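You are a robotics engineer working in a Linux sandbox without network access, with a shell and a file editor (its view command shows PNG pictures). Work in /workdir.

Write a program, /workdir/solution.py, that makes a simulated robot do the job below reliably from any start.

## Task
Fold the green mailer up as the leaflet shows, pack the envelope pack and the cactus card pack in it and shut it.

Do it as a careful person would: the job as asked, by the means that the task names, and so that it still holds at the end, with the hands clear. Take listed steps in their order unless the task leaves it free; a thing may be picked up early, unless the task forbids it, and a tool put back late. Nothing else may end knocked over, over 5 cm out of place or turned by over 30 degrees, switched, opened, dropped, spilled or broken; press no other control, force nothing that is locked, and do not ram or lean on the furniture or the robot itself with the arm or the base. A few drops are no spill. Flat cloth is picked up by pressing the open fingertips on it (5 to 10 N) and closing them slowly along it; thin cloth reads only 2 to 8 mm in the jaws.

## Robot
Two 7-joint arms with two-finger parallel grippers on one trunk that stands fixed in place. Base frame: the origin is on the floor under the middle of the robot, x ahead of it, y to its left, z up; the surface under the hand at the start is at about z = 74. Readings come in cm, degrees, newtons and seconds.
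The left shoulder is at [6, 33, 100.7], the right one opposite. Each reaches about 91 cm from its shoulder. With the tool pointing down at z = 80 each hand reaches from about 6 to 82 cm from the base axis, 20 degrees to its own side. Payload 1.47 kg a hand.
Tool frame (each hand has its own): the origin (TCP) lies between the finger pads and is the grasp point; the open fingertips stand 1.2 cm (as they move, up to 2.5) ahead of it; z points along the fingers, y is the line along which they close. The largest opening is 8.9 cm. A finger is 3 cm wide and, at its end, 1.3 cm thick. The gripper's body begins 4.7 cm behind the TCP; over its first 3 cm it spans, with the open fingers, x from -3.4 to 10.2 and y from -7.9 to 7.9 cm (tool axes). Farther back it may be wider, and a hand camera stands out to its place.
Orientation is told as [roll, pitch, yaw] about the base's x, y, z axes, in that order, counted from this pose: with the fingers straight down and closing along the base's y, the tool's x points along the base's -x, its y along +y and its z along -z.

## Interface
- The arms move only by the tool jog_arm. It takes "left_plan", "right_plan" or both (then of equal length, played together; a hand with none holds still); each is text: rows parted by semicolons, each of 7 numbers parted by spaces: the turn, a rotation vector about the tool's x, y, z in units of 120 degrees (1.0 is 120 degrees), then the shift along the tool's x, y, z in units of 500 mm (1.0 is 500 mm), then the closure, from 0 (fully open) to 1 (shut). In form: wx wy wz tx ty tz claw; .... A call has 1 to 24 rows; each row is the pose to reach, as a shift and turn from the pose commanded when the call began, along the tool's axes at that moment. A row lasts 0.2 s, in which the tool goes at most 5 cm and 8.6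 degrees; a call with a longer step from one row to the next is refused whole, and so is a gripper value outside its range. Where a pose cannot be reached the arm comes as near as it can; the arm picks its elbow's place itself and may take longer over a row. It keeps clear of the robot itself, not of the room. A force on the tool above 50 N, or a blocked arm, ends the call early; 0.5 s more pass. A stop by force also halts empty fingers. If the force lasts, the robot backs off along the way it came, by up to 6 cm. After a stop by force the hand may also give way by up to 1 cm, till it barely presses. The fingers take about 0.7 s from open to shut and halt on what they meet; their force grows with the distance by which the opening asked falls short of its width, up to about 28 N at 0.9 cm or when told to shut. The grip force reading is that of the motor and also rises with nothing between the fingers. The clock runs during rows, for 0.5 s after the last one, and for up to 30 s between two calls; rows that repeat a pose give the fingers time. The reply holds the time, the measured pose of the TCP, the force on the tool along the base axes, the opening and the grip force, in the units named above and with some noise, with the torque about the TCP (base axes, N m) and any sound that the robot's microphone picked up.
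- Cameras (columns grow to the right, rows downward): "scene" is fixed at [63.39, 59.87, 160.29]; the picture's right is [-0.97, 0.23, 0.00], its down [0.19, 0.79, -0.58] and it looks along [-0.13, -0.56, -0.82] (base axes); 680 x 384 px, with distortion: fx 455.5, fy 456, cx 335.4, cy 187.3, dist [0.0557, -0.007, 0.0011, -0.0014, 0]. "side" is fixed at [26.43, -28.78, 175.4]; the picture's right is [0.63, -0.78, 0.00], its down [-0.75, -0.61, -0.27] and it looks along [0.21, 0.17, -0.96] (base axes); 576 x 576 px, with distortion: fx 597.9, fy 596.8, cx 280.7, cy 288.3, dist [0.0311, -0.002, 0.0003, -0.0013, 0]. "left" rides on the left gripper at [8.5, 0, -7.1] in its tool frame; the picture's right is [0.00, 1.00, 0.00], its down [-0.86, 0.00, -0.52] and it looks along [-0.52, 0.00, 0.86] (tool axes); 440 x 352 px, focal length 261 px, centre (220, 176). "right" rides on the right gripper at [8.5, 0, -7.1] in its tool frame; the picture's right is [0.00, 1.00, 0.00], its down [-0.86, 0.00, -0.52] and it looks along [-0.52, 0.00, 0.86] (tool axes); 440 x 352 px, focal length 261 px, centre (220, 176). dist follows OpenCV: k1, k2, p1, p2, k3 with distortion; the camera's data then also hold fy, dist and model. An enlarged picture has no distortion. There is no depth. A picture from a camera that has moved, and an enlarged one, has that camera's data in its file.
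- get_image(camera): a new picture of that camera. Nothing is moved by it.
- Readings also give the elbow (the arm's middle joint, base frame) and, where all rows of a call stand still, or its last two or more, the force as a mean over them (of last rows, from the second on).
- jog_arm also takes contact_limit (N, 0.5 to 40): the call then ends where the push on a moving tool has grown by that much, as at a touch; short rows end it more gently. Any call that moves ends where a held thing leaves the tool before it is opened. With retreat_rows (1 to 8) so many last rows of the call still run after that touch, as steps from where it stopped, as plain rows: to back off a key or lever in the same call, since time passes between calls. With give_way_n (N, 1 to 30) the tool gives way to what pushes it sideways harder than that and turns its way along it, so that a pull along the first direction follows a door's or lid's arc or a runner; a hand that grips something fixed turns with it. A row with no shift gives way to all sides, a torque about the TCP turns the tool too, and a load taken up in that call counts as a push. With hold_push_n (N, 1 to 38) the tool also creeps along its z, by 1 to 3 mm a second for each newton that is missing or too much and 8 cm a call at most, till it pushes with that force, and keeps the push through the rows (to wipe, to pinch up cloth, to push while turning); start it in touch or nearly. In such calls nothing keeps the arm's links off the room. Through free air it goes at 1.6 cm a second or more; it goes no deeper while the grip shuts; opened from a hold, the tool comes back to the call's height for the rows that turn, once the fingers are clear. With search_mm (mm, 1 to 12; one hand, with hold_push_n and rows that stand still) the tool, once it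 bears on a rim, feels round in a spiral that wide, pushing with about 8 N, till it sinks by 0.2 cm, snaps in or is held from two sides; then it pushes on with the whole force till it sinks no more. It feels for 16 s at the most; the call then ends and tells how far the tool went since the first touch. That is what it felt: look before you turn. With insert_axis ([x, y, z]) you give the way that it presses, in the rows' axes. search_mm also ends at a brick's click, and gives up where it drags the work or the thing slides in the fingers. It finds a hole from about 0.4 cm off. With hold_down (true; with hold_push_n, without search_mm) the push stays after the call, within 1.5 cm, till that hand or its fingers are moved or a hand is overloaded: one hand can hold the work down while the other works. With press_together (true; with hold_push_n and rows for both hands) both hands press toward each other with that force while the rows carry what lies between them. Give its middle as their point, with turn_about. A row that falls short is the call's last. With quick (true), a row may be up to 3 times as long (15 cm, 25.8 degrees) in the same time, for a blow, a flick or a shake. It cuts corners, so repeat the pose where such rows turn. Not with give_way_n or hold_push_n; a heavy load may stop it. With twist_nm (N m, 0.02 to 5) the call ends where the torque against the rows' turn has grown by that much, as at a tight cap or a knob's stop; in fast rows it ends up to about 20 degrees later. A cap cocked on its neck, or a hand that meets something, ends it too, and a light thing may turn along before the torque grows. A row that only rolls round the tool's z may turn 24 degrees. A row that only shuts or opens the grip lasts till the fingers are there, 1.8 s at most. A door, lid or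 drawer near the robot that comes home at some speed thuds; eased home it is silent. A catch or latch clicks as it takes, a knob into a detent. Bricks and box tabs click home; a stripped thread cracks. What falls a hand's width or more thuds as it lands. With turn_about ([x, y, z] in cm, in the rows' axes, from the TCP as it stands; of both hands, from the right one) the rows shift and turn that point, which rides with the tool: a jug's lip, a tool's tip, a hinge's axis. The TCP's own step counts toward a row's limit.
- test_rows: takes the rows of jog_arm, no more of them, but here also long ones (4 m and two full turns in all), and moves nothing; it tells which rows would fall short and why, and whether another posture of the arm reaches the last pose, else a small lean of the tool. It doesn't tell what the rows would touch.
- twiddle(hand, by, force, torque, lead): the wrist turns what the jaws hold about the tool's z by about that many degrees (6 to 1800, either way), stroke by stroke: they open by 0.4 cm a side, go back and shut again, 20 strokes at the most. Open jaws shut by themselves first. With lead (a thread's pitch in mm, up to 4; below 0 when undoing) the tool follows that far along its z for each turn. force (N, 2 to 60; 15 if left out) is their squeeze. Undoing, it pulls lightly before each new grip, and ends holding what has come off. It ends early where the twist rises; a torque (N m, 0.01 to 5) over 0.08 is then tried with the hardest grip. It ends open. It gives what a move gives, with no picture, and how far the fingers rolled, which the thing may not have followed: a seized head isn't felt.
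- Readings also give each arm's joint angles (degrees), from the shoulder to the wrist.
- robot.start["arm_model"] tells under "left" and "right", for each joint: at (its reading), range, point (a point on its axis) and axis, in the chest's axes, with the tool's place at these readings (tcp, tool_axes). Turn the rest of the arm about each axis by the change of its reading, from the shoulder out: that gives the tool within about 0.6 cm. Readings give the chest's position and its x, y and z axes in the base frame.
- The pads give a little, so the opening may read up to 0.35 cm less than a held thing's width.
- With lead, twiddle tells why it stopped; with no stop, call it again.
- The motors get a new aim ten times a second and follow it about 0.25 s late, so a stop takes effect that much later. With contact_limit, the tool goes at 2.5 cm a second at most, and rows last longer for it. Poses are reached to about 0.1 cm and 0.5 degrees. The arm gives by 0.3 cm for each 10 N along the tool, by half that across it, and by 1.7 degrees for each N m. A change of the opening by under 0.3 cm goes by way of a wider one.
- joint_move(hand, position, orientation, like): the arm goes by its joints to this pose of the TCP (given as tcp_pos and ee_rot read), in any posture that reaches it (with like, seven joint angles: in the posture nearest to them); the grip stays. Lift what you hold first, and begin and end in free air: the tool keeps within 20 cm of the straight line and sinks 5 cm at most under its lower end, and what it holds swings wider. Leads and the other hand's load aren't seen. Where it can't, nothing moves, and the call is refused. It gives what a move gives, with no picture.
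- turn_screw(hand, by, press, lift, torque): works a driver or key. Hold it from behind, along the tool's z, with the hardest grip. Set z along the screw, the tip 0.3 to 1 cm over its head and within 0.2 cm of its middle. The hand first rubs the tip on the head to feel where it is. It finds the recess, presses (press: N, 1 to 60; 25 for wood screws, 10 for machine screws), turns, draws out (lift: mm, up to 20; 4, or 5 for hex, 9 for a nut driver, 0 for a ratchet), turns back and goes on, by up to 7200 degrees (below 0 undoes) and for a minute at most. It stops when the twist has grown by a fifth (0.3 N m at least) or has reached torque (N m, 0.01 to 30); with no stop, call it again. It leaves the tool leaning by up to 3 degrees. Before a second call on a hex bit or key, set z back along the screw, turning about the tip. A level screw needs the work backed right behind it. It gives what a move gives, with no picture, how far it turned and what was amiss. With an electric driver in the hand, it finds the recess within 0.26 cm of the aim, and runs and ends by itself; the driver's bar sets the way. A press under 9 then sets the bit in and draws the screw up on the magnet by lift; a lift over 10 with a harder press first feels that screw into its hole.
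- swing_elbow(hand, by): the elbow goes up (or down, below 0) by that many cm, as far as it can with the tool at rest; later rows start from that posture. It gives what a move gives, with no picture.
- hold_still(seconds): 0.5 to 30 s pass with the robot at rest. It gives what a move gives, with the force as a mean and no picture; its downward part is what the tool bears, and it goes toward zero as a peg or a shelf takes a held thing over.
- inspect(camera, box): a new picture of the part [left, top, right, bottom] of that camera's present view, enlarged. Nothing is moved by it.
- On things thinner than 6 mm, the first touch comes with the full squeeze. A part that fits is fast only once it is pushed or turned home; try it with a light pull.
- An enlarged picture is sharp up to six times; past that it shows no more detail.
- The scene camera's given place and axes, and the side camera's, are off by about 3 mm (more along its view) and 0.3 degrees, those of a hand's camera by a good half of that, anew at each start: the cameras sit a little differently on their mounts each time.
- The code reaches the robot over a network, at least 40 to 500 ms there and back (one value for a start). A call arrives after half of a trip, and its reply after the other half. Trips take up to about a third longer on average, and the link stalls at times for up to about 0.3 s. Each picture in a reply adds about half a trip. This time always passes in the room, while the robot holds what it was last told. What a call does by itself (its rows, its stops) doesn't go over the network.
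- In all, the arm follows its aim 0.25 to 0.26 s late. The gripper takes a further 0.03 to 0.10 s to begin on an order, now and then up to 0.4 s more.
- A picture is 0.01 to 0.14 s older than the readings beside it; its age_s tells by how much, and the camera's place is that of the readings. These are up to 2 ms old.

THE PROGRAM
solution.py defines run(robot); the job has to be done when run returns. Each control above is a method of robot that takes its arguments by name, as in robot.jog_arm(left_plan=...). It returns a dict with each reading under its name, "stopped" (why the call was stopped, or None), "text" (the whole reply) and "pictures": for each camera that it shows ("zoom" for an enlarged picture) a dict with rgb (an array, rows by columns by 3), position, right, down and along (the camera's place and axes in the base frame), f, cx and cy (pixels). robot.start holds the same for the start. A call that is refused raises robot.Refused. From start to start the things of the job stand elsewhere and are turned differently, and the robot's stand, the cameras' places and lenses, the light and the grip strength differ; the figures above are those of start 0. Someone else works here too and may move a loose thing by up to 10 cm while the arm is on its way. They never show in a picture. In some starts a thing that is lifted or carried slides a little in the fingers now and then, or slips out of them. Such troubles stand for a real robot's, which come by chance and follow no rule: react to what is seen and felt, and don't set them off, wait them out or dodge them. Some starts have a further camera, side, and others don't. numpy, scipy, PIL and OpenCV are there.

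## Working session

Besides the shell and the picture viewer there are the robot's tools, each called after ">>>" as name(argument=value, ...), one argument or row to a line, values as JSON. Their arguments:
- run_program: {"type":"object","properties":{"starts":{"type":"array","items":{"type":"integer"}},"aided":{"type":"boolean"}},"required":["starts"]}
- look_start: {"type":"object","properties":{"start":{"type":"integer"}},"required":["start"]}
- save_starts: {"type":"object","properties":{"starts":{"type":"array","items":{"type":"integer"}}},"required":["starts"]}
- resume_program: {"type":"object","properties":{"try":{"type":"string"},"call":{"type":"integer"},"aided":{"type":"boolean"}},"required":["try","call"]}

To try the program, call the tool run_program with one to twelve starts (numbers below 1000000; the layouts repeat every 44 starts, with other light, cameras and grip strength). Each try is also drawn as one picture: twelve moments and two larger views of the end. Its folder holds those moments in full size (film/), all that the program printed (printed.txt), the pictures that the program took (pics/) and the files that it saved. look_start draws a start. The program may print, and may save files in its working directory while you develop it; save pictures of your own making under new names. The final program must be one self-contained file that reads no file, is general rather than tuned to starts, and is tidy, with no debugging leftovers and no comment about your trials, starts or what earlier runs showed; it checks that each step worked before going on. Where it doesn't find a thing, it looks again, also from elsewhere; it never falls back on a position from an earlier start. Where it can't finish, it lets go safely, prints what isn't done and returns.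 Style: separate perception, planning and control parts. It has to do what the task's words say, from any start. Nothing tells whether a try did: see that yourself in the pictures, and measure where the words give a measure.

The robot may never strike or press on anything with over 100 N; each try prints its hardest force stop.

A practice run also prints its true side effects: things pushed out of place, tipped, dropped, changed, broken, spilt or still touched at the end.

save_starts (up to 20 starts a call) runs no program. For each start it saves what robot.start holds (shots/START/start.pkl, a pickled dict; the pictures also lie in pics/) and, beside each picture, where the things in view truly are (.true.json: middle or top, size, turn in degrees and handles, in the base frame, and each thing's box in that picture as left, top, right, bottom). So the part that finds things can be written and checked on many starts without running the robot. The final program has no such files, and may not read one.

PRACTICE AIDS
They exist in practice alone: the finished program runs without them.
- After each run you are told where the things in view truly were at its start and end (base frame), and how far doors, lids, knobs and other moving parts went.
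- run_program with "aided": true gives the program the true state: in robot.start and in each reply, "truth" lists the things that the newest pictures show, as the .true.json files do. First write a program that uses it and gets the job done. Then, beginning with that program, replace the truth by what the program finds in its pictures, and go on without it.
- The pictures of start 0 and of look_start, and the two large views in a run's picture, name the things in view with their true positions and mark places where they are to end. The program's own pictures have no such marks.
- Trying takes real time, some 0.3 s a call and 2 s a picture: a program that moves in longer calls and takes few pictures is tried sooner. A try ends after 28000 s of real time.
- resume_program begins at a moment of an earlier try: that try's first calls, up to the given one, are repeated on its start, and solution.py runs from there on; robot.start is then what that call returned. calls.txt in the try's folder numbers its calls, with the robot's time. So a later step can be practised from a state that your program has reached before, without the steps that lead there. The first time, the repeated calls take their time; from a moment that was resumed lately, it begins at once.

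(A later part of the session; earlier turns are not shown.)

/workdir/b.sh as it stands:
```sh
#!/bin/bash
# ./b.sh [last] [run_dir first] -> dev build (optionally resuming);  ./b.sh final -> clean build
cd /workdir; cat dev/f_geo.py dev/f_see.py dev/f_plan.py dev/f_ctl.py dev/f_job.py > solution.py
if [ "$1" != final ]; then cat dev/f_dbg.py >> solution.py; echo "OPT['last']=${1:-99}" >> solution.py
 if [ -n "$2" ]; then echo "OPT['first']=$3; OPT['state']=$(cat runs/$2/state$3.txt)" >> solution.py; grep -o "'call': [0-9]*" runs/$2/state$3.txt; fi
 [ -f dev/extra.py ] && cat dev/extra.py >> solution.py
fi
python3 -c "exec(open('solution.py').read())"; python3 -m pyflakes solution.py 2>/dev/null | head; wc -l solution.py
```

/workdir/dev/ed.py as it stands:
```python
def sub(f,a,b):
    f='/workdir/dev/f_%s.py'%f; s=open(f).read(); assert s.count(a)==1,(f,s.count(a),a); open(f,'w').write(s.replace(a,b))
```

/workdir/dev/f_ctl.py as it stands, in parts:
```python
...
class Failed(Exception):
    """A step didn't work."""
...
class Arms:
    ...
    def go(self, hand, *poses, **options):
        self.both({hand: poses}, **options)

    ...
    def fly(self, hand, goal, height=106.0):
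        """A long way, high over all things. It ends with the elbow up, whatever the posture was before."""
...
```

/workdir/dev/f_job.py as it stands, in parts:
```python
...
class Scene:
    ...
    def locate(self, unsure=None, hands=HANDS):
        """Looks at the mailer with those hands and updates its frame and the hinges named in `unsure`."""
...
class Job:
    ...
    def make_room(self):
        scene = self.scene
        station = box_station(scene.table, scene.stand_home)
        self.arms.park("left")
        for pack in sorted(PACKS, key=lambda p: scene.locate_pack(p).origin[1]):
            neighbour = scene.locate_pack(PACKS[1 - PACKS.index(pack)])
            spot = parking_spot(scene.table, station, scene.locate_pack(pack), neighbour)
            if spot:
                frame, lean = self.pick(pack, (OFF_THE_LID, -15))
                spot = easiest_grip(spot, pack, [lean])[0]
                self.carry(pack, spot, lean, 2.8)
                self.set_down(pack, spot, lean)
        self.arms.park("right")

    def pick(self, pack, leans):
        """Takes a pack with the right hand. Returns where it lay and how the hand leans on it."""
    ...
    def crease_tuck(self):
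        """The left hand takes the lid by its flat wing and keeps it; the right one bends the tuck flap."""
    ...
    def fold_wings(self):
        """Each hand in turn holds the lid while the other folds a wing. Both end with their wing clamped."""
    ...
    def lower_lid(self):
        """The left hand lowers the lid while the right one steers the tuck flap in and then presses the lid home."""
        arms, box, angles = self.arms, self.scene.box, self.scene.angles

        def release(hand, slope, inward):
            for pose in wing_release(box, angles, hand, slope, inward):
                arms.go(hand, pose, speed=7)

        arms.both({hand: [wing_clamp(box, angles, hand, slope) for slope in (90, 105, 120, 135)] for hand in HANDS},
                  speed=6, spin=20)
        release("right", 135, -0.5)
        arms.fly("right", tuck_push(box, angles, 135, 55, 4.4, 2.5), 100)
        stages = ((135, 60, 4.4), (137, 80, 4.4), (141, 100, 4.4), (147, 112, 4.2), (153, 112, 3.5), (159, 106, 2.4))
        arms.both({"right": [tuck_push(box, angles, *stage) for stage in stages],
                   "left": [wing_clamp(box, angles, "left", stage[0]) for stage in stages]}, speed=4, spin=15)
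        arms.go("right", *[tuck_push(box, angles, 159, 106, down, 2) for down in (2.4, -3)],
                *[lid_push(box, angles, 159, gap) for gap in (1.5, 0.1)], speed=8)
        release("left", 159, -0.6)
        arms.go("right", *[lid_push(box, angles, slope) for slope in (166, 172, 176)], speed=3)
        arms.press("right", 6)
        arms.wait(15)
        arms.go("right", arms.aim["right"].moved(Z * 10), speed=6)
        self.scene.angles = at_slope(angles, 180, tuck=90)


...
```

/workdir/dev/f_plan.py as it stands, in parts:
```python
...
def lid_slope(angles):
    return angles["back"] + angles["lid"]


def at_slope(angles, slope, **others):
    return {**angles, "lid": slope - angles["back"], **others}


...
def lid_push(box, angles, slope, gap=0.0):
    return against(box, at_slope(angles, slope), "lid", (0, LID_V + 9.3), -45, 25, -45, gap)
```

```bash
cd /workdir && cat dev/f_plan.py
```

```text
# ---------------------------------------------------------------- planning

SHOULDERS = {"left": np.array([6.0, 33.0, 100.7]), "right": np.array([6.0, -33.0, 100.7])}
WRIST_BEHIND, WRIST_REACH, ROBOT_FRONT = 24.5, 66.0, 17.5
CAMERA_PLACE, CAMERA_TILT = np.array([8.5, 0.0, -7.1]), 31.3
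FINGER = np.array([(x, y * half, -back) for x in (-1.5, 1.5) for y in (-1, 1)
                   for half, back in ((0.65, 0.0), (1.25, 0.9), (1.25, 2.5))])
WORLD = Frame(0, 0, 0)
BALANCE = np.array([0.0, 5.9, 0.0])
OFF_THE_LID, PUSH_SLANT = 12.0, 44.0


def other(hand):
    return HANDS[1 - HANDS.index(hand)]


def mirrored(side, bearing):
    """Bearings are given for the mailer's right side."""
    return bearing if side == "right" else 180 - bearing


def lean_and_bearing(axes):
    """Splits an orientation into its lean (a rotation vector) and the camera's bearing."""
    normal = np.cross(-Z, axes[:, 2])
    size = np.linalg.norm(normal)
    lean = normal * math.atan2(size, -axes[2, 2]) / max(size, 1e-9)
    return lean, bearing_of(Rotation.from_rotvec(-lean).apply(axes[:, 0]))


def wrist_place(hand, pose):
    return pose.back(WRIST_BEHIND).pos - SHOULDERS[hand]


def reach(hand, pose):
    return np.linalg.norm(wrist_place(hand, pose))


def wrist_twist(hand, pose):
    """About what the last joint has to turn for this pose; it can't pass 175 degrees."""
    return wrap(lean_and_bearing(pose.axes)[1] - bearing_of(wrist_place(hand, pose)))


def lookout(x, y, height):
    """The pose from which a hand's camera looks straight down on that spot."""
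    axes = WORLD.pose((0, 0, 0), 0, CAMERA_TILT, 180).axes
    return Pose(WORLD.world((x, y, height)) - axes @ CAMERA_PLACE, axes, FULL_OPENING)


def rest(hand, opening):
    return WORLD.pose((34, -SIGN[hand] * 38, 30), -SIGN[hand] * 60, opening=opening)


# Where things go on the table

def stand_front(stand):
    return stand.world([(-STAND_U, -STAND_V, 0), (0, -STAND_V, 0)])[:, 0].min()


def into_stand(stand, points):
    """How deep the deepest of the points reaches into the stand's foot, with some air around that."""
    local = np.abs(stand.local(points))
    return np.maximum(np.minimum(STAND_U + 1 - local[..., 0], STAND_V + 1 - local[..., 1]), 0).max(axis=-1)


def rim(angles):
    """Points along the edges of the panels, as far as they are near the table."""
    points = np.vstack([np.linspace(face, np.roll(face, 1, axis=0), 3, endpoint=False).reshape(-1, 3)
                        for face in outlines(angles).values()])
    return points[(points[:, 2] < 4) & (np.linalg.norm(points[:, :2], axis=1) > 10)]


def wall_reach(box):
    """The longer of the reaches that the two arms need to raise the back wall."""
    return max(reach("left", under_the_tuck(box)[1]), reach("right", blank_hold(box, -4.2)))


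def wall_station(table, stand):
    """For the front and back walls: the tuck flap overhangs the left edge, so a finger gets under it."""
    places = [Frame(max(table.front + x, ROBOT_FRONT + 22), table.left - 22.8 * cos(yaw) - 2 * sin(yaw), yaw)
              for x in (10, 8.5) for yaw in range(0, 21, 5)]
    return min(places, key=lambda place: into_stand(stand, place.world(rim({}))) + place.yaw / 20
               + max(0, wall_reach(place) - WRIST_REACH))


def at_station(box, station):
    """Whether the tuck flap lies within 2 cm of its place over the edge, and the rest of the blank about right."""
    flap = (2, TUCK_V, 0)
    return (abs(box.world(flap)[1] - station.world(flap)[1]) < 2 and abs(box.origin[0] - station.origin[0]) < 2.5
            and abs(wrap(box.yaw - station.yaw)) < 8 and wall_reach(box) < max(70, wall_reach(station) + 1.5))


def box_station(table, stand):
    """For the rest: the front faces the robot, and either hand has one side."""
    return Frame(max(table.front + 9, min(50, stand_front(stand) - 13), 44), max(3, table.left - 49), -90)


def parking_spot(table, station, pack, neighbour):
    """A place for a pack to the right of the side flap's reach, with room for the fingers; None if it lies well."""
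    edge, far = station.origin[1] - 29.5, min(table.front + 23, 65)
    if pack.origin[1] < edge + 1.5 and pack.origin[0] < far + 1:
        return None
    wanted = Frame(table.front + (6 if pack.origin[0] < neighbour.origin[0] else 19), edge, 0)
    spots = [Frame(x, y, 90) for x in np.arange(table.front + 6, far)
             for y in np.arange(edge, table.left - TABLE_WIDTH + 5, -1)]
    return min(spots or [wanted], key=lambda spot: spot.distance(wanted) + 5 * max(0, 12.5 - spot.distance(neighbour)))


def route(start, goal, angles, table, stand):
    """Frames along which the mailer slides to the goal, clear of the stand and the robot, and well on the table."""
    share = np.linspace(0, 1, 21)[:, None]
    straight = (*start.origin[:2], start.yaw) + share * (*(goal.origin - start.origin)[:2], wrap(goal.yaw - start.yaw))
    points = np.vstack([(0, 0, 0), BALANCE, rim(angles)])

    def bent(bends):
        return straight + np.sin(np.pi * share) * (*bends[:2], 0) + np.sin(2 * np.pi * share) * (*bends[2:], 0)

    def score(bends):
        places = bent(bends)
        swept = np.array([Frame(*place).world(points) for place in places])
        trouble = (into_stand(stand, swept) + np.maximum(ROBOT_FRONT - swept[..., 0].min(axis=1), 0)
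                   + 2 * np.maximum(7 - table.margin(swept[:, :2]).min(axis=1), 0))
        return -np.square(trouble).mean() - 0.02 * np.square(bends).sum() ** 0.5

    return [Frame(*place) for place in bent(climb(score, np.zeros(4), np.full(4, 3.0)))]


def next_slide(box, station, table, stand):
    """The frames of one slide to the station. The blank may lag in turning, so beside the stand it turns first."""
    frames = [frame for frame in route(box, station, {}, table, stand)
              if abs(wrap(frame.yaw - box.yaw)) < 62 and frame.distance(box) < 20]
    points = rim({})

    def partly(way, turn):
        return [box.shifted(way * (frame.origin - box.origin), turn * wrap(frame.yaw - box.yaw)) for frame in frames]

    def bump(places):
        return max(into_stand(stand, place.world(points)) for place in places)

    for way in (1.0, 0.6, 0.3):
        if bump(partly(way, 0.3)) < max(1.0, bump(frames) + 0.3):
            break
    return partly(way, 1.0)


def stroke(frames, table, stand):
    """The way of the left hand's open fingertips that slide the flat blank through these frames.

    The card slips a little under them, so they go and turn further than it should. It turns
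    with them only while it slides, so where the way is too short for the turn they stir as well.
    """
    start = frames[0]
    steps = np.array([(*(frame.origin - start.origin)[:2], wrap(frame.yaw - start.yaw)) for frame in frames])
    laps = max(0, math.ceil((abs(steps[-1, 2]) / 2 - start.distance(frames[-1]) - 2) / 12))
    share = np.linspace(0, 1, 9 + 8 * laps)
    steps = np.array([np.interp(share, np.linspace(0, 1, len(steps)), column) for column in steps.T]).T

    def poses(spot, camera):
        first = start.pose(spot, camera, opening=FULL_OPENING)
        return [Pose(first.pos + 1.15 * (start.shifted((x, y, 0), turn).world(spot) - start.world(spot))
                     + 2 * (direction(360 * laps * s) - X), rot(Z, 1.15 * turn) @ first.axes, FULL_OPENING)
                for s, (x, y, turn) in zip(share, steps)]

    def trouble(path):
        return max(max(0, 6.5 - table.margin(pose.pos)) + max(0, abs(wrist_twist("left", pose)) - 135) / 5
                   + max(0, reach("left", pose) - WRIST_REACH + 2)
                   + max(0, 8 - np.max(np.abs(stand.local(pose.pos)[:2]) - (STAND_U, STAND_V))) for pose in path)

    spots = {17.5: 0.0 if abs(steps[-1, 2]) > 25 else 1.5, 9.0: 0.1, -8.5: 1.5}
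    options = [(poses((0, v, CARD), camera), dislike) for v, dislike in spots.items() for camera in (BACK, FRONT)]
    return min(options, key=lambda option: trouble(option[0]) + option[1])[0]


# Getting the blank out from under the leaflet's board

def blank_points():
    """Points all over the flat blank, and how much room a fingertip has there to lean on it.

    It doesn't hold on the creases, nor on the base and the front wall, which give way under it.
    """
    points = []
    for name, (_, _, _, outline) in PANELS.items():
        face = np.array(outline, np.float32)
        for u in np.arange(face[:, 0].min(), face[:, 0].max() + 0.1, 0.4):
            for v in np.arange(face[:, 1].min(), face[:, 1].max() + 0.1, 0.4):
                room = cv2.pointPolygonTest(face, (float(u), float(v)), True)
                if room > -0.1:
                    points.append((u, v, 0, -3 if name in ("base", "front") else room))
    return np.array(points)[:, :3], np.array(points)[:, 3]


BLANK_POINTS, BLANK_ROOM = blank_points()
Pinch = collections.namedtuple("Pinch", "middle way depth hold")


def find_pinch(box, stand, table, apart):
    """How the blank gets out from between the stand's foot and its board, or None if it isn't in there.

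    Gives the middle of the clamped stretch in the stand's frame, the way and
    the distance that the card has to go, and a spot in line where it can be held
    with the arms that far apart.
    """
    points = box.world(BLANK_POINTS)
    local = stand.local(points)
    under = local[(abs(local[:, 1] + STAND_V) < 0.3) & (abs(local[:, 0]) < STAND_U + 0.4)]
    if not len(under):
        return None
    middle = np.array([(under[:, 0].min() + under[:, 0].max()) / 2, -STAND_V, 0])
    cramped = 20 * np.maximum(2.0 - BLANK_ROOM, 0) + 20 * np.maximum(2.0 - table.margin(points), 0)
    options = []
    for slant in range(-10, 19, 4):
        way = direction(FRONT - slant)
        travel = (local[:, 1] + STAND_V) / -way[1]
        depth = max(0, travel[abs(local[:, 0] + travel * way[0]) < STAND_U + 0.4].max())
        along = (local - middle) @ way
        cost = (3 * abs((local - middle) @ np.cross(Z, way)) + 0.3 * along + abs(slant - 5) / 8
                + 10 * np.maximum(hold_distance(stand, middle, stand.axes @ way, apart) - along, 0) + cramped)
        options.append((depth + cost.min(), Pinch(middle, stand.axes @ way, depth, points[cost.argmin()])))
    return min(options, key=lambda option: option[0])[1]


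def hold_distance(stand, spot, way, apart):
    """How far along that way the left hand has to be, if the right arm is to reach that spot of the board."""
    bearings = bearing_of(SHOULDERS["right"] - stand.world(spot)), stand.yaw + FRONT + PUSH_SLANT - 4
    return max(21.0, apart / max(0.4, min(sin(bearing - bearing_of(way)) for bearing in bearings)))


def push_room(stand, home, pinch):
    """How far the stand can be pushed off the blank before it passes its place."""
    return min((stand.world(pinch.middle) - home.world(pinch.middle)) @ pinch.way,
               (stand.origin - home.origin) @ pinch.way + 1)


def run_up(box, stand, home, table, pinch, apart):
    """The shift by which to draw the blank, with the stand on it, to get room for that push."""
    way, room = home.axes @ direction(FRONT - 12), push_room(stand, home, pinch)
    for length in np.arange(np.clip(1.5 * pinch.depth + 4, 6, 12) - room, 0, -0.5):
        goal, drawn = box.shifted(length * way), stand.shifted(length * way)
        hold = drawn.world(pinch.middle) + hold_distance(drawn, pinch.middle, way, apart) * way
        if (min(table.margin(hold), table.margin(pinch.hold + length * way) + 1) > 3
                and table.margin(goal.world(BALANCE)) > 6 and goal.world(rim({}))[:, 0].min() > ROBOT_FRONT):
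            return length * way
    return np.zeros(3)


def drift(stand, home):
    """How far the stand is to the left of where pushes on its board's face can bring it home from."""
    aside, ahead, _ = stand.local(home.origin)
    return aside - 0.2 * max(ahead, 0)


def way_home(stand, home):
    """Where along its board a push takes the free stand home, and how that spot then moves."""
    aside, ahead, _ = stand.local(home.origin)
    slant = np.clip(aside / ahead, -0.35, 0.35)
    turn = math.radians(wrap(home.yaw - stand.yaw))
    along = np.clip((STAND_U ** 2 + STAND_V ** 2) * turn / ahead - STAND_V * slant, -17, 17)
    ahead = max(1.0, min(ahead + along * turn, 2 * ahead))
    return along, stand.axes @ (slant * ahead, ahead, 0)


def board_push(stand, along):
    """The right hand's shut fingers low on the board. The hand lies back to its shoulder, clear of the left arm."""
    return stand.pose((along, 2 * BOARD_SLOPE - STAND_V - 0.5, 2), BACK + PUSH_SLANT, 55, FRONT + PUSH_SLANT)


def pinch_push(stand, home, pinch):
    """On the clamped stretch, and off its middle to the side that turns the stand straight."""
    along = pinch.middle[0] - min(1.5, 0.35 * (pinch.middle[0] + STAND_U)) - np.clip(0.2 * wrap(stand.yaw - home.yaw), -3, 3)
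    return board_push(stand, max(along, 0.1 - STAND_U))


def edge_push(stand):
    """The left hand's shut fingers with their flank on the board's left edge."""
    return stand.pose((-STAND_U - 1.1, 4 * BOARD_SLOPE - STAND_V + 1.5, 3.2), BACK - 10, 58, FRONT - 10)


# The front and back walls

def wall_push(box, side, along, out, up, lean):
    """A shut finger that comes from that side, with its leading edge `out` from the middle."""
    return box.pose(out * direction(side) + along * direction(side + 90) + up * Z, side, lean, side, at=(-1.5, 0))


def wall_arc(box, side, along, angles, radius=4.7):
    """The finger's way on the outside of the front or back wall as that turns through the angles."""
    return [wall_push(box, side, along, WALL_V + radius * cos(a) + CARD / 2 * sin(a),
                      CARD / 2 + radius * sin(a) - CARD / 2 * cos(a),
                      np.interp(a, (30, 70, 115, 141, 160), (25, 42, 24, 24, 20))) for a in angles]


def blank_hold(box, v):
    """The right hand's fingertips on the blank. The hand leans away from the rising lid."""
    return box.pose((2, v, CARD), FRONT, 32, FRONT, 6.0, at=(1.5, 0))


def under_the_tuck(box):
    """Down beside the table's edge, under the overhanging tuck flap and up with it."""
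    return [wall_push(box, BACK, -2, *spot) for spot in (
        (32, 4, 55), (32, -2.3, 55), (26.2, -2.3, 55), (26, 1.5, 58), (24, 9, 68), (20.5, 10.2, 72))]


def lid_arc(box, hinge, angles):
    """The finger's way under the lid as all of the blank beyond the front or the back wall's hinge turns up."""
    knots, radii, leans = (((21, 45, 70, 88), (28.2, 28, 27.8, 27.5), (72, 72, 58, 52)) if hinge < 0 else
                           ((32, 60, 100), (16, 16.25, 16.6), (64, 64, 50)))
    return [wall_push(box, BACK, -2, hinge + np.interp(a, knots, radii) * cos(a), np.interp(a, knots, radii) * sin(a),
                      np.interp(a, knots, leans)) for a in angles]


def wall_grip(box, side, out=4.3):
    """The open jaws across the front wall, that far to the side of its middle."""
    outward = mirrored(side, RIGHT)
    return box.pose((SIGN[side] * out, -WALL_V, 3.0), outward, 26, outward, 1.5).opened(4)


def carry_grip(box):
    return box.pose((2, -WALL_V, 3.0), RIGHT, opening=1.5).opened(4)


# The ears and the side flaps

def against(box, angles, panel, spot, camera, lean, towards, gap=0.0):
    """A shut finger whose flank lies on the outer face of a panel, at that spot of the flat blank."""
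    turn, shift = folded(angles)[panel]
    outward = -turn[:, 2]
    axes = box.axes.T @ box.pose((0, 0, 0), camera, lean, towards).axes
    standoff = -(FINGER @ axes.T @ outward).min() + CARD / 2 + gap
    return box.pose(turn[:, :2] @ spot + shift + standoff * outward, camera, lean, towards)


def ear_push(box, angles, side, end, angle, gap=0.0):
    name = f"{side} {end} ear"
    if end == "front":
        spot, camera, lean, towards = (EAR_U + 3.4, -8.8), -30.0, 10.0, 10.0
    else:
        spot = (EAR_U + np.interp(angle, (0, 90), (4.2, 3.2)), 8.7)
        camera = towards = np.interp(angle, (0, 60, 150), (0, -25, -58))
        lean = np.interp(angle, (0, 60, 150), (44, 42, 30))
    return against(box, {**angles, name: angle}, name, (SIGN[side] * spot[0], spot[1]),
                   mirrored(side, camera), lean, mirrored(side, towards), gap)


def ear_grip(box, wall, ear):
    """The open jaws across the left back ear, with the back wall and the ear at those angles."""
    turn, shift = folded({"back": 90, "left back ear": ear})["left back ear"]
    outward = 180 + ear
    upright = box.pose(turn[:, :2] @ (-EAR_U - 4.3, WALL_V + 2.6) + shift, outward + 180, 30, outward, 1.0)
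    return upright.turned(box.world((0, WALL_V, 0)), box.axes[:, 0], wall - 90).opened(4)


def rocked(box, pose, side, angle, foot):
    """A pose carried along as the box is rocked onto that side."""
    return pose.turned(box.world((SIGN[side] * foot, 0, 0)), box.axes[:, 1], SIGN[side] * angle)


def flap_pose(box, side, out, up, lean, opening, finger="outer"):
    """The jaws at a side flap; the place is that of the tip of the "inner" or the "outer" finger.

    The hand leans forward to keep its camera off the lid; more so on the right, where the box may swing toward it.
    """
    sign = SIGN[side]
    axes = rot(box.axes[:, 1], sign * lean) @ box.pose((0, 0, 0), BACK, 24 if side == "right" else 17, FRONT).axes
    edge = sign * (opening / 2 if finger == "outer" else -opening / 2 - 0.65)
    return Pose(box.world((sign * out, -1.9, up)) - axes @ (0, edge, tip_ahead(opening)), axes, opening)


def at_flap(box, side, along, above, rock, wall, finger, opening=4.2):
    """A flap pose counted from the flap's foot, with the box rocked away and the outer wall raised."""
    angle = rock + wall
    return flap_pose(box, side, SIDE_U * (2 * cos(rock) - 1) + along * cos(angle) - above * sin(angle),
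                     2 * SIDE_U * sin(rock) + along * sin(angle) + above * cos(angle), 58, opening, finger)


def roll_way(box, side):
    """The jaws' way with a raised flap between them: up to the ears, and around them into the box."""
    return ([at_flap(box, side, along, -0.1, 0, wall, "outer", opening)
             for along, wall, opening in ((5, 52, 4.2), (4.7, 65, 4.2), (4.3, 78, 4.4), (3.9, 88, 4.6))]
            + [flap_pose(box, side, 9.3, *stage) for stage in ((4.2, 30, 4.0), (3.6, 10, 3.6), (2.6, 0, 2.4))])


def roll_pinch(box, side, up, opening):
    """The jaws over a rolled side wall, with their tips at that height."""
    return flap_pose(box, side, 9.15, up, 0, max(opening, 0.6)).opened(opening)


# The packs and the lid

def pack_grip(frame, pack, lean, lift=0.0):
    """The jaws across a pack's width, with the camera on the side to which the frame's x axis points."""
    return frame.pose((0, 0, 0.65 + lift), 0, lean, 0, pack.size[1])


def easiest_grip(frame, pack, leans):
    """The way round (as a frame) and the lean in which the right hand takes a pack best."""
    def strain(option):
        grip = pack_grip(option[0], pack, option[1]).back(5)
        return (max(0, abs(wrist_twist("right", grip) - 15) - 115) / 4 + max(0, reach("right", grip) - WRIST_REACH + 2)
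                + abs(wrap(option[0].yaw - 110)) / 200)

    return min(((frame.shifted(0, turn), lean) for lean in leans for turn in (0, 180)), key=strain)


def pack_place(box):
    """In the middle of the mailer, clear of the lid's wings and the tuck flap."""
    return Frame(*box.world((0, 0.3, 0))[:2], box.yaw + FRONT)


def lies_well(box, frame, pack):
    corners = box.local(frame.world([(x * pack.size[0] / 2, y * pack.size[1] / 2, 0) for x in (-1, 1) for y in (-1, 1)]))
    return abs(corners[:, 0]).max() < 6 and corners[:, 1].min() > 0.6 - WALL_V


def lid_slope(angles):
    return angles["back"] + angles["lid"]


def at_slope(angles, slope, **others):
    return {**angles, "lid": slope - angles["back"], **others}


def lid_pose(box, angles, side, out, up, inward, opening):
    """The jaws from that side across the lid, counted from the middle of its hinge: outward, up and off its inner face."""
    wall, turn, outward = angles["back"], rot(X, lid_slope(angles) - 90), mirrored(side, RIGHT)
    hinge = np.array((0, WALL_V + WALL_H * cos(wall), CARD / 2 + WALL_H * sin(wall)))
    axes = box.axes @ turn @ box.axes.T @ box.pose((0, 0, 0), outward, 65, outward).axes
    return Pose(box.world(hinge + turn @ (SIGN[side] * out, -inward, up)) - axes[:, 2] * tip_ahead(opening), axes, opening)


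def wing_way(box, angles, side):
    """From behind the wing and round with it, till the jaws clamp it flat on the lid."""
    stages = ((18, -2.5, 4.4), (11.8, -2.5, 4.4), (11.8, -0.7, 4.4), (11.4, 1.2, 4.4), (10.6, 2.3, 4.4), (9, 3.2, 4.4),
              (7.2, 3.2, 4.4), (5.9, 2.3, 3.4), (5.6, 1.3, 2.2))
    return [lid_pose(box, angles, side, out, 7.3, front - opening / 2, opening)
            for out, front, opening in stages] + [lid_pose(box, angles, side, 5.6, 7.3, -0.15, 0.6).opened(0)]


def wing_clamp(box, angles, side, slope):
    return lid_pose(box, at_slope(angles, slope), side, 5.6, 7.3, 0.15, 0.6).opened(0)


def wing_release(box, angles, side, slope, inward):
    """The jaws open, and slide off the lid's side."""
    return [lid_pose(box, at_slope(angles, slope), side, out, up, inward, 2) for out, up in ((5.6, 7.3), (16, 10.4))]


def tuck_crease(box, angles, angle, gap=0.0):
    """A finger on the tuck flap of the upright lid. It is near the left hand, or the mailer would turn in that."""
    return against(box, {**angles, "tuck": angle}, "tuck", (-2, TUCK_V + 4.2), RIGHT, 30, -12, gap)


def tuck_push(box, angles, slope, angle, down, gap=0.0):
    """A finger on the tuck flap of the sinking lid, that far from its hinge."""
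    return against(box, at_slope(angles, slope, tuck=angle), "tuck", (-1.5, TUCK_V + down), -45, 45, -45, gap)


def lid_push(box, angles, slope, gap=0.0):
    return against(box, at_slope(angles, slope), "lid", (0, LID_V + 9.3), -45, 25, -45, gap)
```

```bash
cd /workdir && cat dev/f_ctl.py dev/f_dbg.py; cat dev/extra.py
```

```text
# ---------------------------------------------------------------- control

ROW_TIME, ROWS_PER_CALL, TOP_SPEED = 0.2, 24, 24.5


class Failed(Exception):
    """A step didn't work."""


class OutOfReach(Failed):
    """An arm fell short of a pose."""


def blend(a, b, share):
    turn = Rotation.from_matrix(a.axes.T @ b.axes).as_rotvec()
    return Pose(a.pos + share * (b.pos - a.pos), a.axes @ Rotation.from_rotvec(share * turn).as_matrix(),
                a.opening + share * (b.opening - a.opening))


class Arms:
    """Plays lists of poses on the two arms and keeps track of what they were last told."""

    def __init__(self, robot):
        self.robot, self.reading = robot, robot.start
        self.aim = {hand: self.measured(hand) for hand in HANDS}
        self.fixes = dict.fromkeys(HANDS, 0)
        self.heard = ""

    def measured(self, hand):
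        axes = Rotation.from_euler("xyz", self.reading[hand + "_ee_rot"], degrees=True).as_matrix() @ TOOL_DOWN
        return Pose(self.reading[hand + "_tcp_pos"], axes, min(FULL_OPENING, self.reading[hand + "_grip_width"]))

    def force(self, hand):
        return np.array(self.reading.get(hand + "_mean force", self.reading[hand + "_ft_force"]), float)

    def wait(self, seconds):
        self.reading = self.robot.hold_still(seconds=seconds)

    def move(self, paths, speed=20.0, spin=40.0, carrying=False, **options):
        """Takes each hand through its poses (cm/s, degrees/s). Returns why it stopped early, or None."""
        rows = self._rows(paths, speed * ROW_TIME, spin * ROW_TIME)
        self.heard = ""
        while rows:
            count = 1
            while count < min(len(rows), ROWS_PER_CALL) and self._in_range(rows[count]):
                count += 1
            stop = self._call(rows[:count], options)
            if stop and "left the tool" in stop and not carrying:
                # Fingertips that only pressed on the card count as holding it.
                done = re.search(r"row (\d+)", stop)
                left = rows[min(count, int(done.group(1))) - 1 if done else count - 1:]
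                rows = self._rows({hand: [row[hand] for row in left] for hand in paths},
                                  speed * ROW_TIME, spin * ROW_TIME)
            elif stop:
                return stop
            else:
                rows = rows[count:]
        return None

    def both(self, paths, **options):
        """Moves the hands where nothing should stop them."""
        stop = self.move(paths, **options)
        if stop:
            raise (OutOfReach if stop == "out of reach" else Failed)(f"the {' or '.join(paths)} arm was stopped: {stop}")

    def go(self, hand, *poses, **options):
        self.both({hand: poses}, **options)

    def grip(self, hand, opening):
        """Opens or shuts the jaws where they are, and tells their width then."""
        self.go(hand, self.aim[hand].opened(opening))
        return self.measured(hand).opening

    def let_go(self, hand, opening=4.0, distance=7.0):
        self.grip(hand, opening)
        self.go(hand, self.aim[hand].back(distance))

    def touch(self, hand, goal, limit=3.0, speed=1.2):
        """Creeps toward the goal; tells whether something was met on the way."""
        return bool(self.move({hand: [goal]}, speed=speed, contact_limit=limit))

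    def press(self, hand, newtons, depth=1.8):
        """Lowers the fingertips on what is under them and leans on it. Returns the pose of first touch."""
        if not self.touch(hand, self.aim[hand].moved(-Z * depth)):
            raise Failed(f"the {hand} hand found nothing to press on")
        touched = self.measured(hand)
        self.lean(hand, newtons)
        return touched

    def lean(self, hand, newtons):
        for _ in range(6):
            missing = newtons - self.force(hand)[2]
            if abs(missing) < min(2.5, 0.25 * newtons):
                break
            self.go(hand, *[self.aim[hand].moved(-Z * 0.026 * missing)] * 3, speed=1.2)

    def travel(self, hand, goal, height, carrying=False):
        """A short way: up to that height, over to the goal and down to it."""
        self._rise(hand, height, carrying)
        self.go(hand, *self._swing(hand, goal.moved(Z * max(0.0, height - goal.pos[2]))), goal,
                speed=TOP_SPEED, spin=42.5, carrying=carrying)

    def fly(self, hand, goal, height=106.0):
        """A long way, high over all things. It ends with the elbow up, whatever the posture was before."""
        self._rise(hand, height)
        for level in (height, height - 5, height - 10):
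            above = goal.moved(Z * max(0.0, level - goal.pos[2])).opened(self.aim[hand].opening)
            sign = SIGN[hand]
            posture = [sign * bearing_of(wrist_place(hand, above)), 10, 0, 120, 0, 55, -sign * wrist_twist(hand, above)]
            angles = Rotation.from_matrix(above.axes @ TOOL_DOWN).as_euler("xyz", degrees=True)
            try:
                self.reading = self.robot.joint_move(hand=hand, position=above.pos.tolist(),
                                                     orientation=angles.tolist(), like=posture)
            except self.robot.Refused:
                continue
            if self.reading["stopped"]:
                self._lose_aims()
                raise Failed(f"the {hand} arm was stopped: {self.reading['stopped']}")
            self.aim[hand] = above
            return self.go(hand, goal, speed=TOP_SPEED)
        return self.travel(hand, goal, height - 10)

    def park(self, hand):
        goal = rest(hand, self.aim[hand].opening)
        if np.linalg.norm(goal.pos - self.aim[hand].pos) > 3:
            self.fly(hand, goal)

    def _rise(self, hand, height, carrying=False):
        start = self.aim[hand]
        if start.pos[2] < height - 0.5:
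            stop = self.move({hand: [start.moved(Z * (height - start.pos[2]))]},
                             speed=10 if carrying else TOP_SPEED, carrying=carrying)
            if stop and stop != "out of reach":
                raise Failed(f"the {hand} arm was stopped: {stop}")

    def _swing(self, hand, goal):
        """Poses on the straight way to the goal, turned the way round that the wrist allows."""
        start = self.aim[hand]
        (lean0, bearing), (lean1, _) = lean_and_bearing(start.axes), lean_and_bearing(goal.axes)
        joint, twist = -SIGN[hand] * self.reading[hand + "_joint angles"][6], wrist_twist(hand, start)
        if np.linalg.norm(lean0) < 0.7:
            twist = joint + wrap(twist - joint)
        turn = (wrist_twist(hand, goal) - twist
                + wrap(bearing_of(wrist_place(hand, goal)) - bearing_of(wrist_place(hand, start))))
        count = max(1, math.ceil(max(np.linalg.norm(goal.pos - start.pos) / 4.8,
                                     math.hypot(turn, math.degrees(np.linalg.norm(lean1 - lean0))) / 7.8)))
        return [Pose(start.pos + s * (goal.pos - start.pos),
                     Rotation.from_rotvec(lean0 + s * (lean1 - lean0)).as_matrix()
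                     @ rot(Z, bearing + s * turn + 180) @ TOOL_DOWN,
                     start.opening + s * (goal.opening - start.opening)) for s in np.arange(1, count + 1) / count]

    def _rows(self, paths, step, turn):
        rows, last = [], {hand: self.aim[hand] for hand in paths}
        for goals in zip(*paths.values()):
            goal = dict(zip(paths, goals))
            count = max(1, *(math.ceil(max(np.linalg.norm(goal[h].pos - last[h].pos) / step,
                                           turn_between(goal[h].axes, last[h].axes) / turn) - 1e-3) for h in paths))
            rows += [{h: blend(last[h], goal[h], (i + 1) / count) for h in paths} for i in range(count)]
            last = goal
        return rows

    def _in_range(self, row):
        return all(np.linalg.norm(pose.pos - self.aim[hand].pos) < 49
                   and turn_between(pose.axes, self.aim[hand].axes) < 118 for hand, pose in row.items())

    def _row_text(self, hand, pose):
        start = self.aim[hand]
        turn = Rotation.from_matrix(start.axes.T @ pose.axes).as_rotvec(degrees=True) / 120
        shift = start.axes.T @ (pose.pos - start.pos) / 50
        closure = min(1.0, max(0.0, 1 - pose.opening / FULL_OPENING))
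        return " ".join(f"{value:.5f}" for value in (*turn, *shift, closure))

    def _lose_aims(self, hands=HANDS):
        for hand in hands:
            self.aim[hand], self.fixes[hand] = self.measured(hand).opened(self.aim[hand].opening), 0

    def _call(self, rows, options):
        plans = {hand + "_plan": "; ".join(self._row_text(hand, row[hand]) for row in rows) for hand in rows[0]}
        self.reading = self.robot.jog_arm(**plans, **options)
        self.heard += self.reading["text"]
        self.aim.update(rows[-1])
        stop = self.reading["stopped"]
        if stop or "hold_push_n" in options or "give_way_n" in options:
            self._lose_aims(HANDS if stop else rows[-1])
            return stop
        for hand, goal in rows[-1].items():
            now = self.measured(hand).opened(goal.opening)
            if (f"{hand} hand out of reach" in self.reading["text"]
                    and (np.linalg.norm(now.pos - goal.pos) > 1.5 or turn_between(now.axes, goal.axes) > 4)):
                self._lose_aims([hand])
                stop = "out of reach"
            elif np.linalg.norm(self.force(hand)) < 2 and self.fixes[hand] < 6:
                # After a stop the commanded pose is known only roughly; free moves pin it down again.
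                self.fixes[hand] += 1
                self.aim[hand] = blend(goal, now, 1 / self.fixes[hand])
        return stop


# ======== development layer (never in the final program)
import builtins, pickle, base64, sys, traceback, time
np.set_printoptions(precision=1, suppress=True, linewidth=250)
LOG, TRUTH, SEEN, G = [], {}, {}, {'calls': 0, 't': 0}
OPT = dict(first=0, last=99, state=None, moves=True, hook=None, tmax=2500)
NAMES = {'back wall': 'back', 'front wall': 'front', 'tuck flap': 'tuck', 'lid': 'lid'}
for _s in HANDS: NAMES.update({f'{_s} back ear': f'{_s} back ear', f'{_s} front ear': f'{_s} front ear', f'{_s} outer wall': f'{_s} outer', f'{_s} wall top': f'{_s} top', f'{_s} inner wall': f'{_s} inner', f'{_s} lid wing': f'{_s} wing'})
def print(*a): LOG.append(' '.join(map(str, a)))
def short(n): return ''.join(w[0] for w in n.split()) if ' ' in n else n[:4]
def changes():
    out = ''
    for n, t in TRUTH.items():
        if 'now' in t:
            if abs(t['now'] - SEEN.get(n, 0)) > 2.5: SEEN[n] = t['now']; out += ' %s=%.0f' % (short(n), t['now'])
        elif 'yaw' in t and 'centre' in t:
            p = np.r_[t['centre'], t['yaw'] / 5, t.get('tilt', 0) / 5]
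            if n not in SEEN or np.abs(p - SEEN[n]).max() > .45: SEEN[n] = p; out += ' %s(%.1f,%.1f,%.1f|%.0f%s)' % (short(n).upper(), *t['centre'], t['yaw'], '/%d' % t['tilt'] if t.get('tilt') else '')
    return out
def true_box():
    m = TRUTH.get('green mailer')
    return m and Frame(*m['centre'][:2], m['yaw'])
def note(text):
    return ' | '.join(l[:110] for l in text.split('\n') if not l.startswith(('t:', 'left_', 'right_', 'chest')) and 'joints allow' not in l and 'stops so far' not in l and l.strip())
class Spy:
    def __init__(s, r): s.__dict__['r'] = r
    def __getattr__(s, k):
        f = getattr(s.r, k)
        if k in ('start', 'Refused'): return f
        def g(**kw):
            G['calls'] += 1
            if G['t'] > OPT['tmax']: raise TimeoutError('dev time limit')
            try: r = f(**kw)
            except s.r.Refused as e: print('  REFUSED', k, str(e)[:200]); raise
            TRUTH.update({t['name'].replace('green mailer ', ''): t for t in r.get('truth', [])}); G['t'] = r.get('t', G['t'])
            if k in ('jog_arm', 'joint_move', 'hold_still'):
                fr = sys._getframe(1); chain = []
                while fr: chain.append((fr.f_code.co_name, fr.f_lineno, type(fr.f_locals.get('self')).__name__)); fr = fr.f_back
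                names = [c[0] for c in chain]; top = next((c for c in chain if c[2] in ('Job', 'Scene')), chain[0])
                ch, nt = changes(), note(r['text']); B = true_box() or G['job'].scene.box or WORLD
                nt = '' if 'changed by as much' in nt and 'hear' not in nt else nt
                quiet = any(n in names for n in ('fly', 'travel', 'lean', 'park'))
                if ch or nt or not quiet:
                    o = '%d %.0fs %s:%d' % (G['calls'], r['t'], top[0][:9], top[1])
                    for h in HANDS:
                        F = np.array(r.get(h + '_mean force', r[h + '_ft_force']))
                        if h + '_plan' in kw or kw.get('hand') == h or np.linalg.norm(F) > 2.5:
                            ax = Rotation.from_euler('xyz', r[h + '_ee_rot'], degrees=True).as_matrix() @ TOOL_DOWN; w = min(8.9, r[h + '_grip_width'])
                            o += ' %s(%.1f,%.1f,%.1f)w%.1f' % (h[0].upper(), *B.local(Pose(r[h + '_tcp_pos'], ax, w).tip()), w)
                            if top[0] == 'latch': o += 'g%.0f' % r[h + '_grasp_force']
                            if np.linalg.norm(F) > 2: o += 'F(%.0f,%.0f,%.0f)' % tuple(B.axes.T @ F)
                            if nt and 'hear' not in nt: o += 'q' + ','.join('%.0f' % q for q in r[h + '_joint angles'])
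                    print(o + ch, nt)
            return r
        return g
def err(F, n, m=360):
    t = TRUTH.get(n)
    return 'none' if F is None else '(%.1f,%.1f|%.0f)' % (*F.origin[:2], F.yaw) if not t else 'err(%.2f,%.2f|%.1f)' % (*(F.origin[:2] - t['centre'][:2]), (F.yaw - t['yaw'] + m / 2) % m - m / 2)
_fit = fit_mailer
def fit_mailer(views, guess, angles, unsure, spread):
    B, a, q = _fit(views, guess, angles, unsure, spread); T = {NAMES[n]: t['now'] for n, t in TRUTH.items() if n in NAMES}
    print('  * fit call %d v%d s%.0f %s q%.3f' % (G['calls'], len(views), spread, err(B, 'green mailer'), q), *['%s %.0f/%.0f' % (short(n), a[n], T.get(n, -99)) for n in unsure], changes())
    return B, a, q
_fp = find_pack
def find_pack(view, pack, *a, **k):
    F = _fp(view, pack, *a, **k); print('  * pack', short(pack.name), err(F, pack.name, 180), changes()); return F
_fs = find_stand
def find_stand(*a):
    F = _fs(*a); print('  * stand', err(F, 'mailer leaflet'), F and '%.1f,%.1f|%.0f' % (*F.origin[:2], F.yaw)); return F
_hm = has_moved
def has_moved(view, box, angles):
    m = _hm(view, box, angles)
    print('  * confirm call %d' % G['calls'], 'MOVED' if m else '', err(box, 'green mailer'))
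    if m: pickle.dump((view.position, view.axes, view.focal, view.centre, view.green().astype(np.float16), plain(box), angles), open('confirm%d.pkl' % G['calls'], 'wb'))
    return m
_pi = find_pinch
def find_pinch(*a):
    p = _pi(*a)
    if p: print('  * pinch t=%.0f way %.0f depth %.1f middle %.1f hold' % (G['t'], bearing_of(p.way), p.depth, p.middle[0] + 21), a[0].local(p.hold)[:2], 'dist %.0f' % np.linalg.norm(p.hold - a[1].world(p.middle)))
    return p
def plain(v):
    return ('F', *map(float, v.origin[:2]), float(v.yaw)) if isinstance(v, Frame) else ('P', v.pos.tolist(), v.axes.tolist(), float(v.opening)) if isinstance(v, Pose) else ('T', *map(float, v)) if isinstance(v, Table) \
        else ('D', [(k.name if isinstance(k, Pack) else k, plain(x)) for k, x in v.items()]) if isinstance(v, dict) else ('L', [getattr(p, 'name', p) for p in v]) if isinstance(v, list) else ('A', v.tolist()) if isinstance(v, np.ndarray) else ('V', float(v) if isinstance(v, np.floating) else v)
def unplain(v):
    k = v[0]; P = {p.name: p for p in PACKS}
    return Frame(*v[1:]) if k == 'F' else Pose(v[1], np.array(v[2]), v[3]) if k == 'P' else Table(*v[1:]) if k == 'T' else {P.get(n, n): unplain(x) for n, x in v[1]} if k == 'D' else [P.get(n, n) for n in v[1]] if k == 'L' else np.array(v[1], np.float32) if k == 'A' else v[1]
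_steps = Job.steps
def steps(job):
    G['job'] = job; out = []
    if OPT['state']:
        st = OPT['state']; G['calls'] += st['call']
        for k, v in st['scene'].items(): setattr(job.scene, k, unplain(v))
        job.arms.aim = unplain(st['aim']); job.arms.fixes = dict.fromkeys(HANDS, 6)
    def wrap_step(i, name, f):
        def g():
            print('#### %d %s call %d t=%.0f' % (i, name, G['calls'], G['t']))
            if not G.get(i):
                G[i] = 1; open('state%d.txt' % i, 'w').write(repr(dict(call=G['calls'], aim=plain(job.arms.aim), scene={k: plain(v) for k, v in vars(job.scene).items() if k not in ('robot', 'arms')})))
            try: return f()
            except Exception as e:
                print('!!!! ' + ' < '.join('%s:%d' % (f.name, f.lineno) for f in traceback.extract_tb(e.__traceback__)[:0:-1]), repr(e)[:300]); raise
            finally: open('log.txt', 'w').write('\n'.join(LOG) + '\n')
        return g
    S = list(_steps(job)) + [('end', lambda: OPT['hook'] and OPT['hook'](job), None)]
    return [(n, wrap_step(i, n, f), h) for i, (n, f, h) in enumerate(S) if OPT['first'] <= i <= OPT['last']] + ([('end', wrap_step(OPT['last'] + 1, 'end', S[-1][1]), None)] if OPT['last'] < len(S) - 1 else [])
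Job.steps = steps
_run = run
def run(robot):
    if OPT['state'] and 'left_tcp_pos' not in robot.start: robot.start = robot.hold_still(seconds=.5); G['calls'] += 1
    try: _run(Spy(robot))
    except Exception as e: print('CRASH ' + ' < '.join('%s:%d' % (f.name, f.lineno) for f in traceback.extract_tb(e.__traceback__)[::-1]), repr(e)[:300])
    finally: open('log.txt', 'w').write('\n'.join(LOG) + '\n'); builtins.print(LOG[-1][-200:])
OPT['tmax']=3000
```

```bash
cd /workdir && cat > /tmp/e1.py <<'EOF'
exec(open('/workdir/dev/ed.py').read())
sub('job','''        scene = self.scene
        self.crease_tuck()
        self.fold_wings()
        self.lower_lid()
        scene.locate({"lid": 8, "tuck": 15})
        if lid_slope(scene.angles) < 172 or scene.angles["tuck"] < 70:
            raise Failed("the lid isn't shut")
''','''        scene = self.scene
        if lid_slope(scene.angles) < 115 and scene.angles.get("left wing", 0) < 45:
            self.crease_tuck()
            self.fold_wings()
            self.lower_lid()
        elif lid_slope(scene.angles) > 155 and scene.angles["tuck"] > 70:
            self.arms.fly("right", lid_push(scene.box, scene.angles, lid_slope(scene.angles), 2))
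        else:
            raise Failed("the lid is half shut and can't be taken up again")
        self.press_lid()
        scene.locate({"lid": 8, "tuck": 15})
        if lid_slope(scene.angles) < 172 or scene.angles["tuck"] < 70:
            raise Failed("the lid isn't shut")
''')
sub('job','''        """The left hand lowers the lid while the right one steers the tuck flap in and then presses the lid home."""''','''        """The left hand lowers the lid while the right one steers the tuck flap in and then takes the lid over."""''')
sub('job','''        release("left", 159, -0.6)
        arms.go("right", *[lid_push(box, angles, slope) for slope in (166, 172, 176)], speed=3)
''','''        release("left", 159, -0.6)
        self.scene.angles = at_slope(angles, 159, tuck=100)

    def press_lid(self):
        arms, box, angles = self.arms, self.scene.box, self.scene.angles
        arms.go("right", *[lid_push(box, angles, slope) for slope in np.linspace(lid_slope(angles), 176, 4)[1:]], speed=3)
''')
EOF
python3 /tmp/e1.py && ./b.sh && python3 dev/mock.py 2>&1 | tail -15
```

```text
1773 solution.py
  warn fold_ears 1450 right reach 39 twist -150
  warn fold_ears 1452 right reach 41 twist -171
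  warn fold_ears 1449 right reach 41 twist -150
  warn fold_ears 1450 left reach 38 twist 154
  warn fold_ears 1452 left reach 39 twist 163
  warn carry 1239 right reach 41 twist 152
  warn lower_lid 1632 right reach 37 twist 179
  warn lower_lid 1634 right reach 35 twist 180
  warn lower_lid 1636 right reach 34 twist 179
  warn press_lid 1643 right reach 44 twist -175
  warn press_lid 1644 right reach 43 twist -175
  warn press_lid 1646 right reach 43 twist -175
  warn look 1074 right reach 46 twist -175
The mailer is folded, packed and shut.
  calls 356 t=750 []
```

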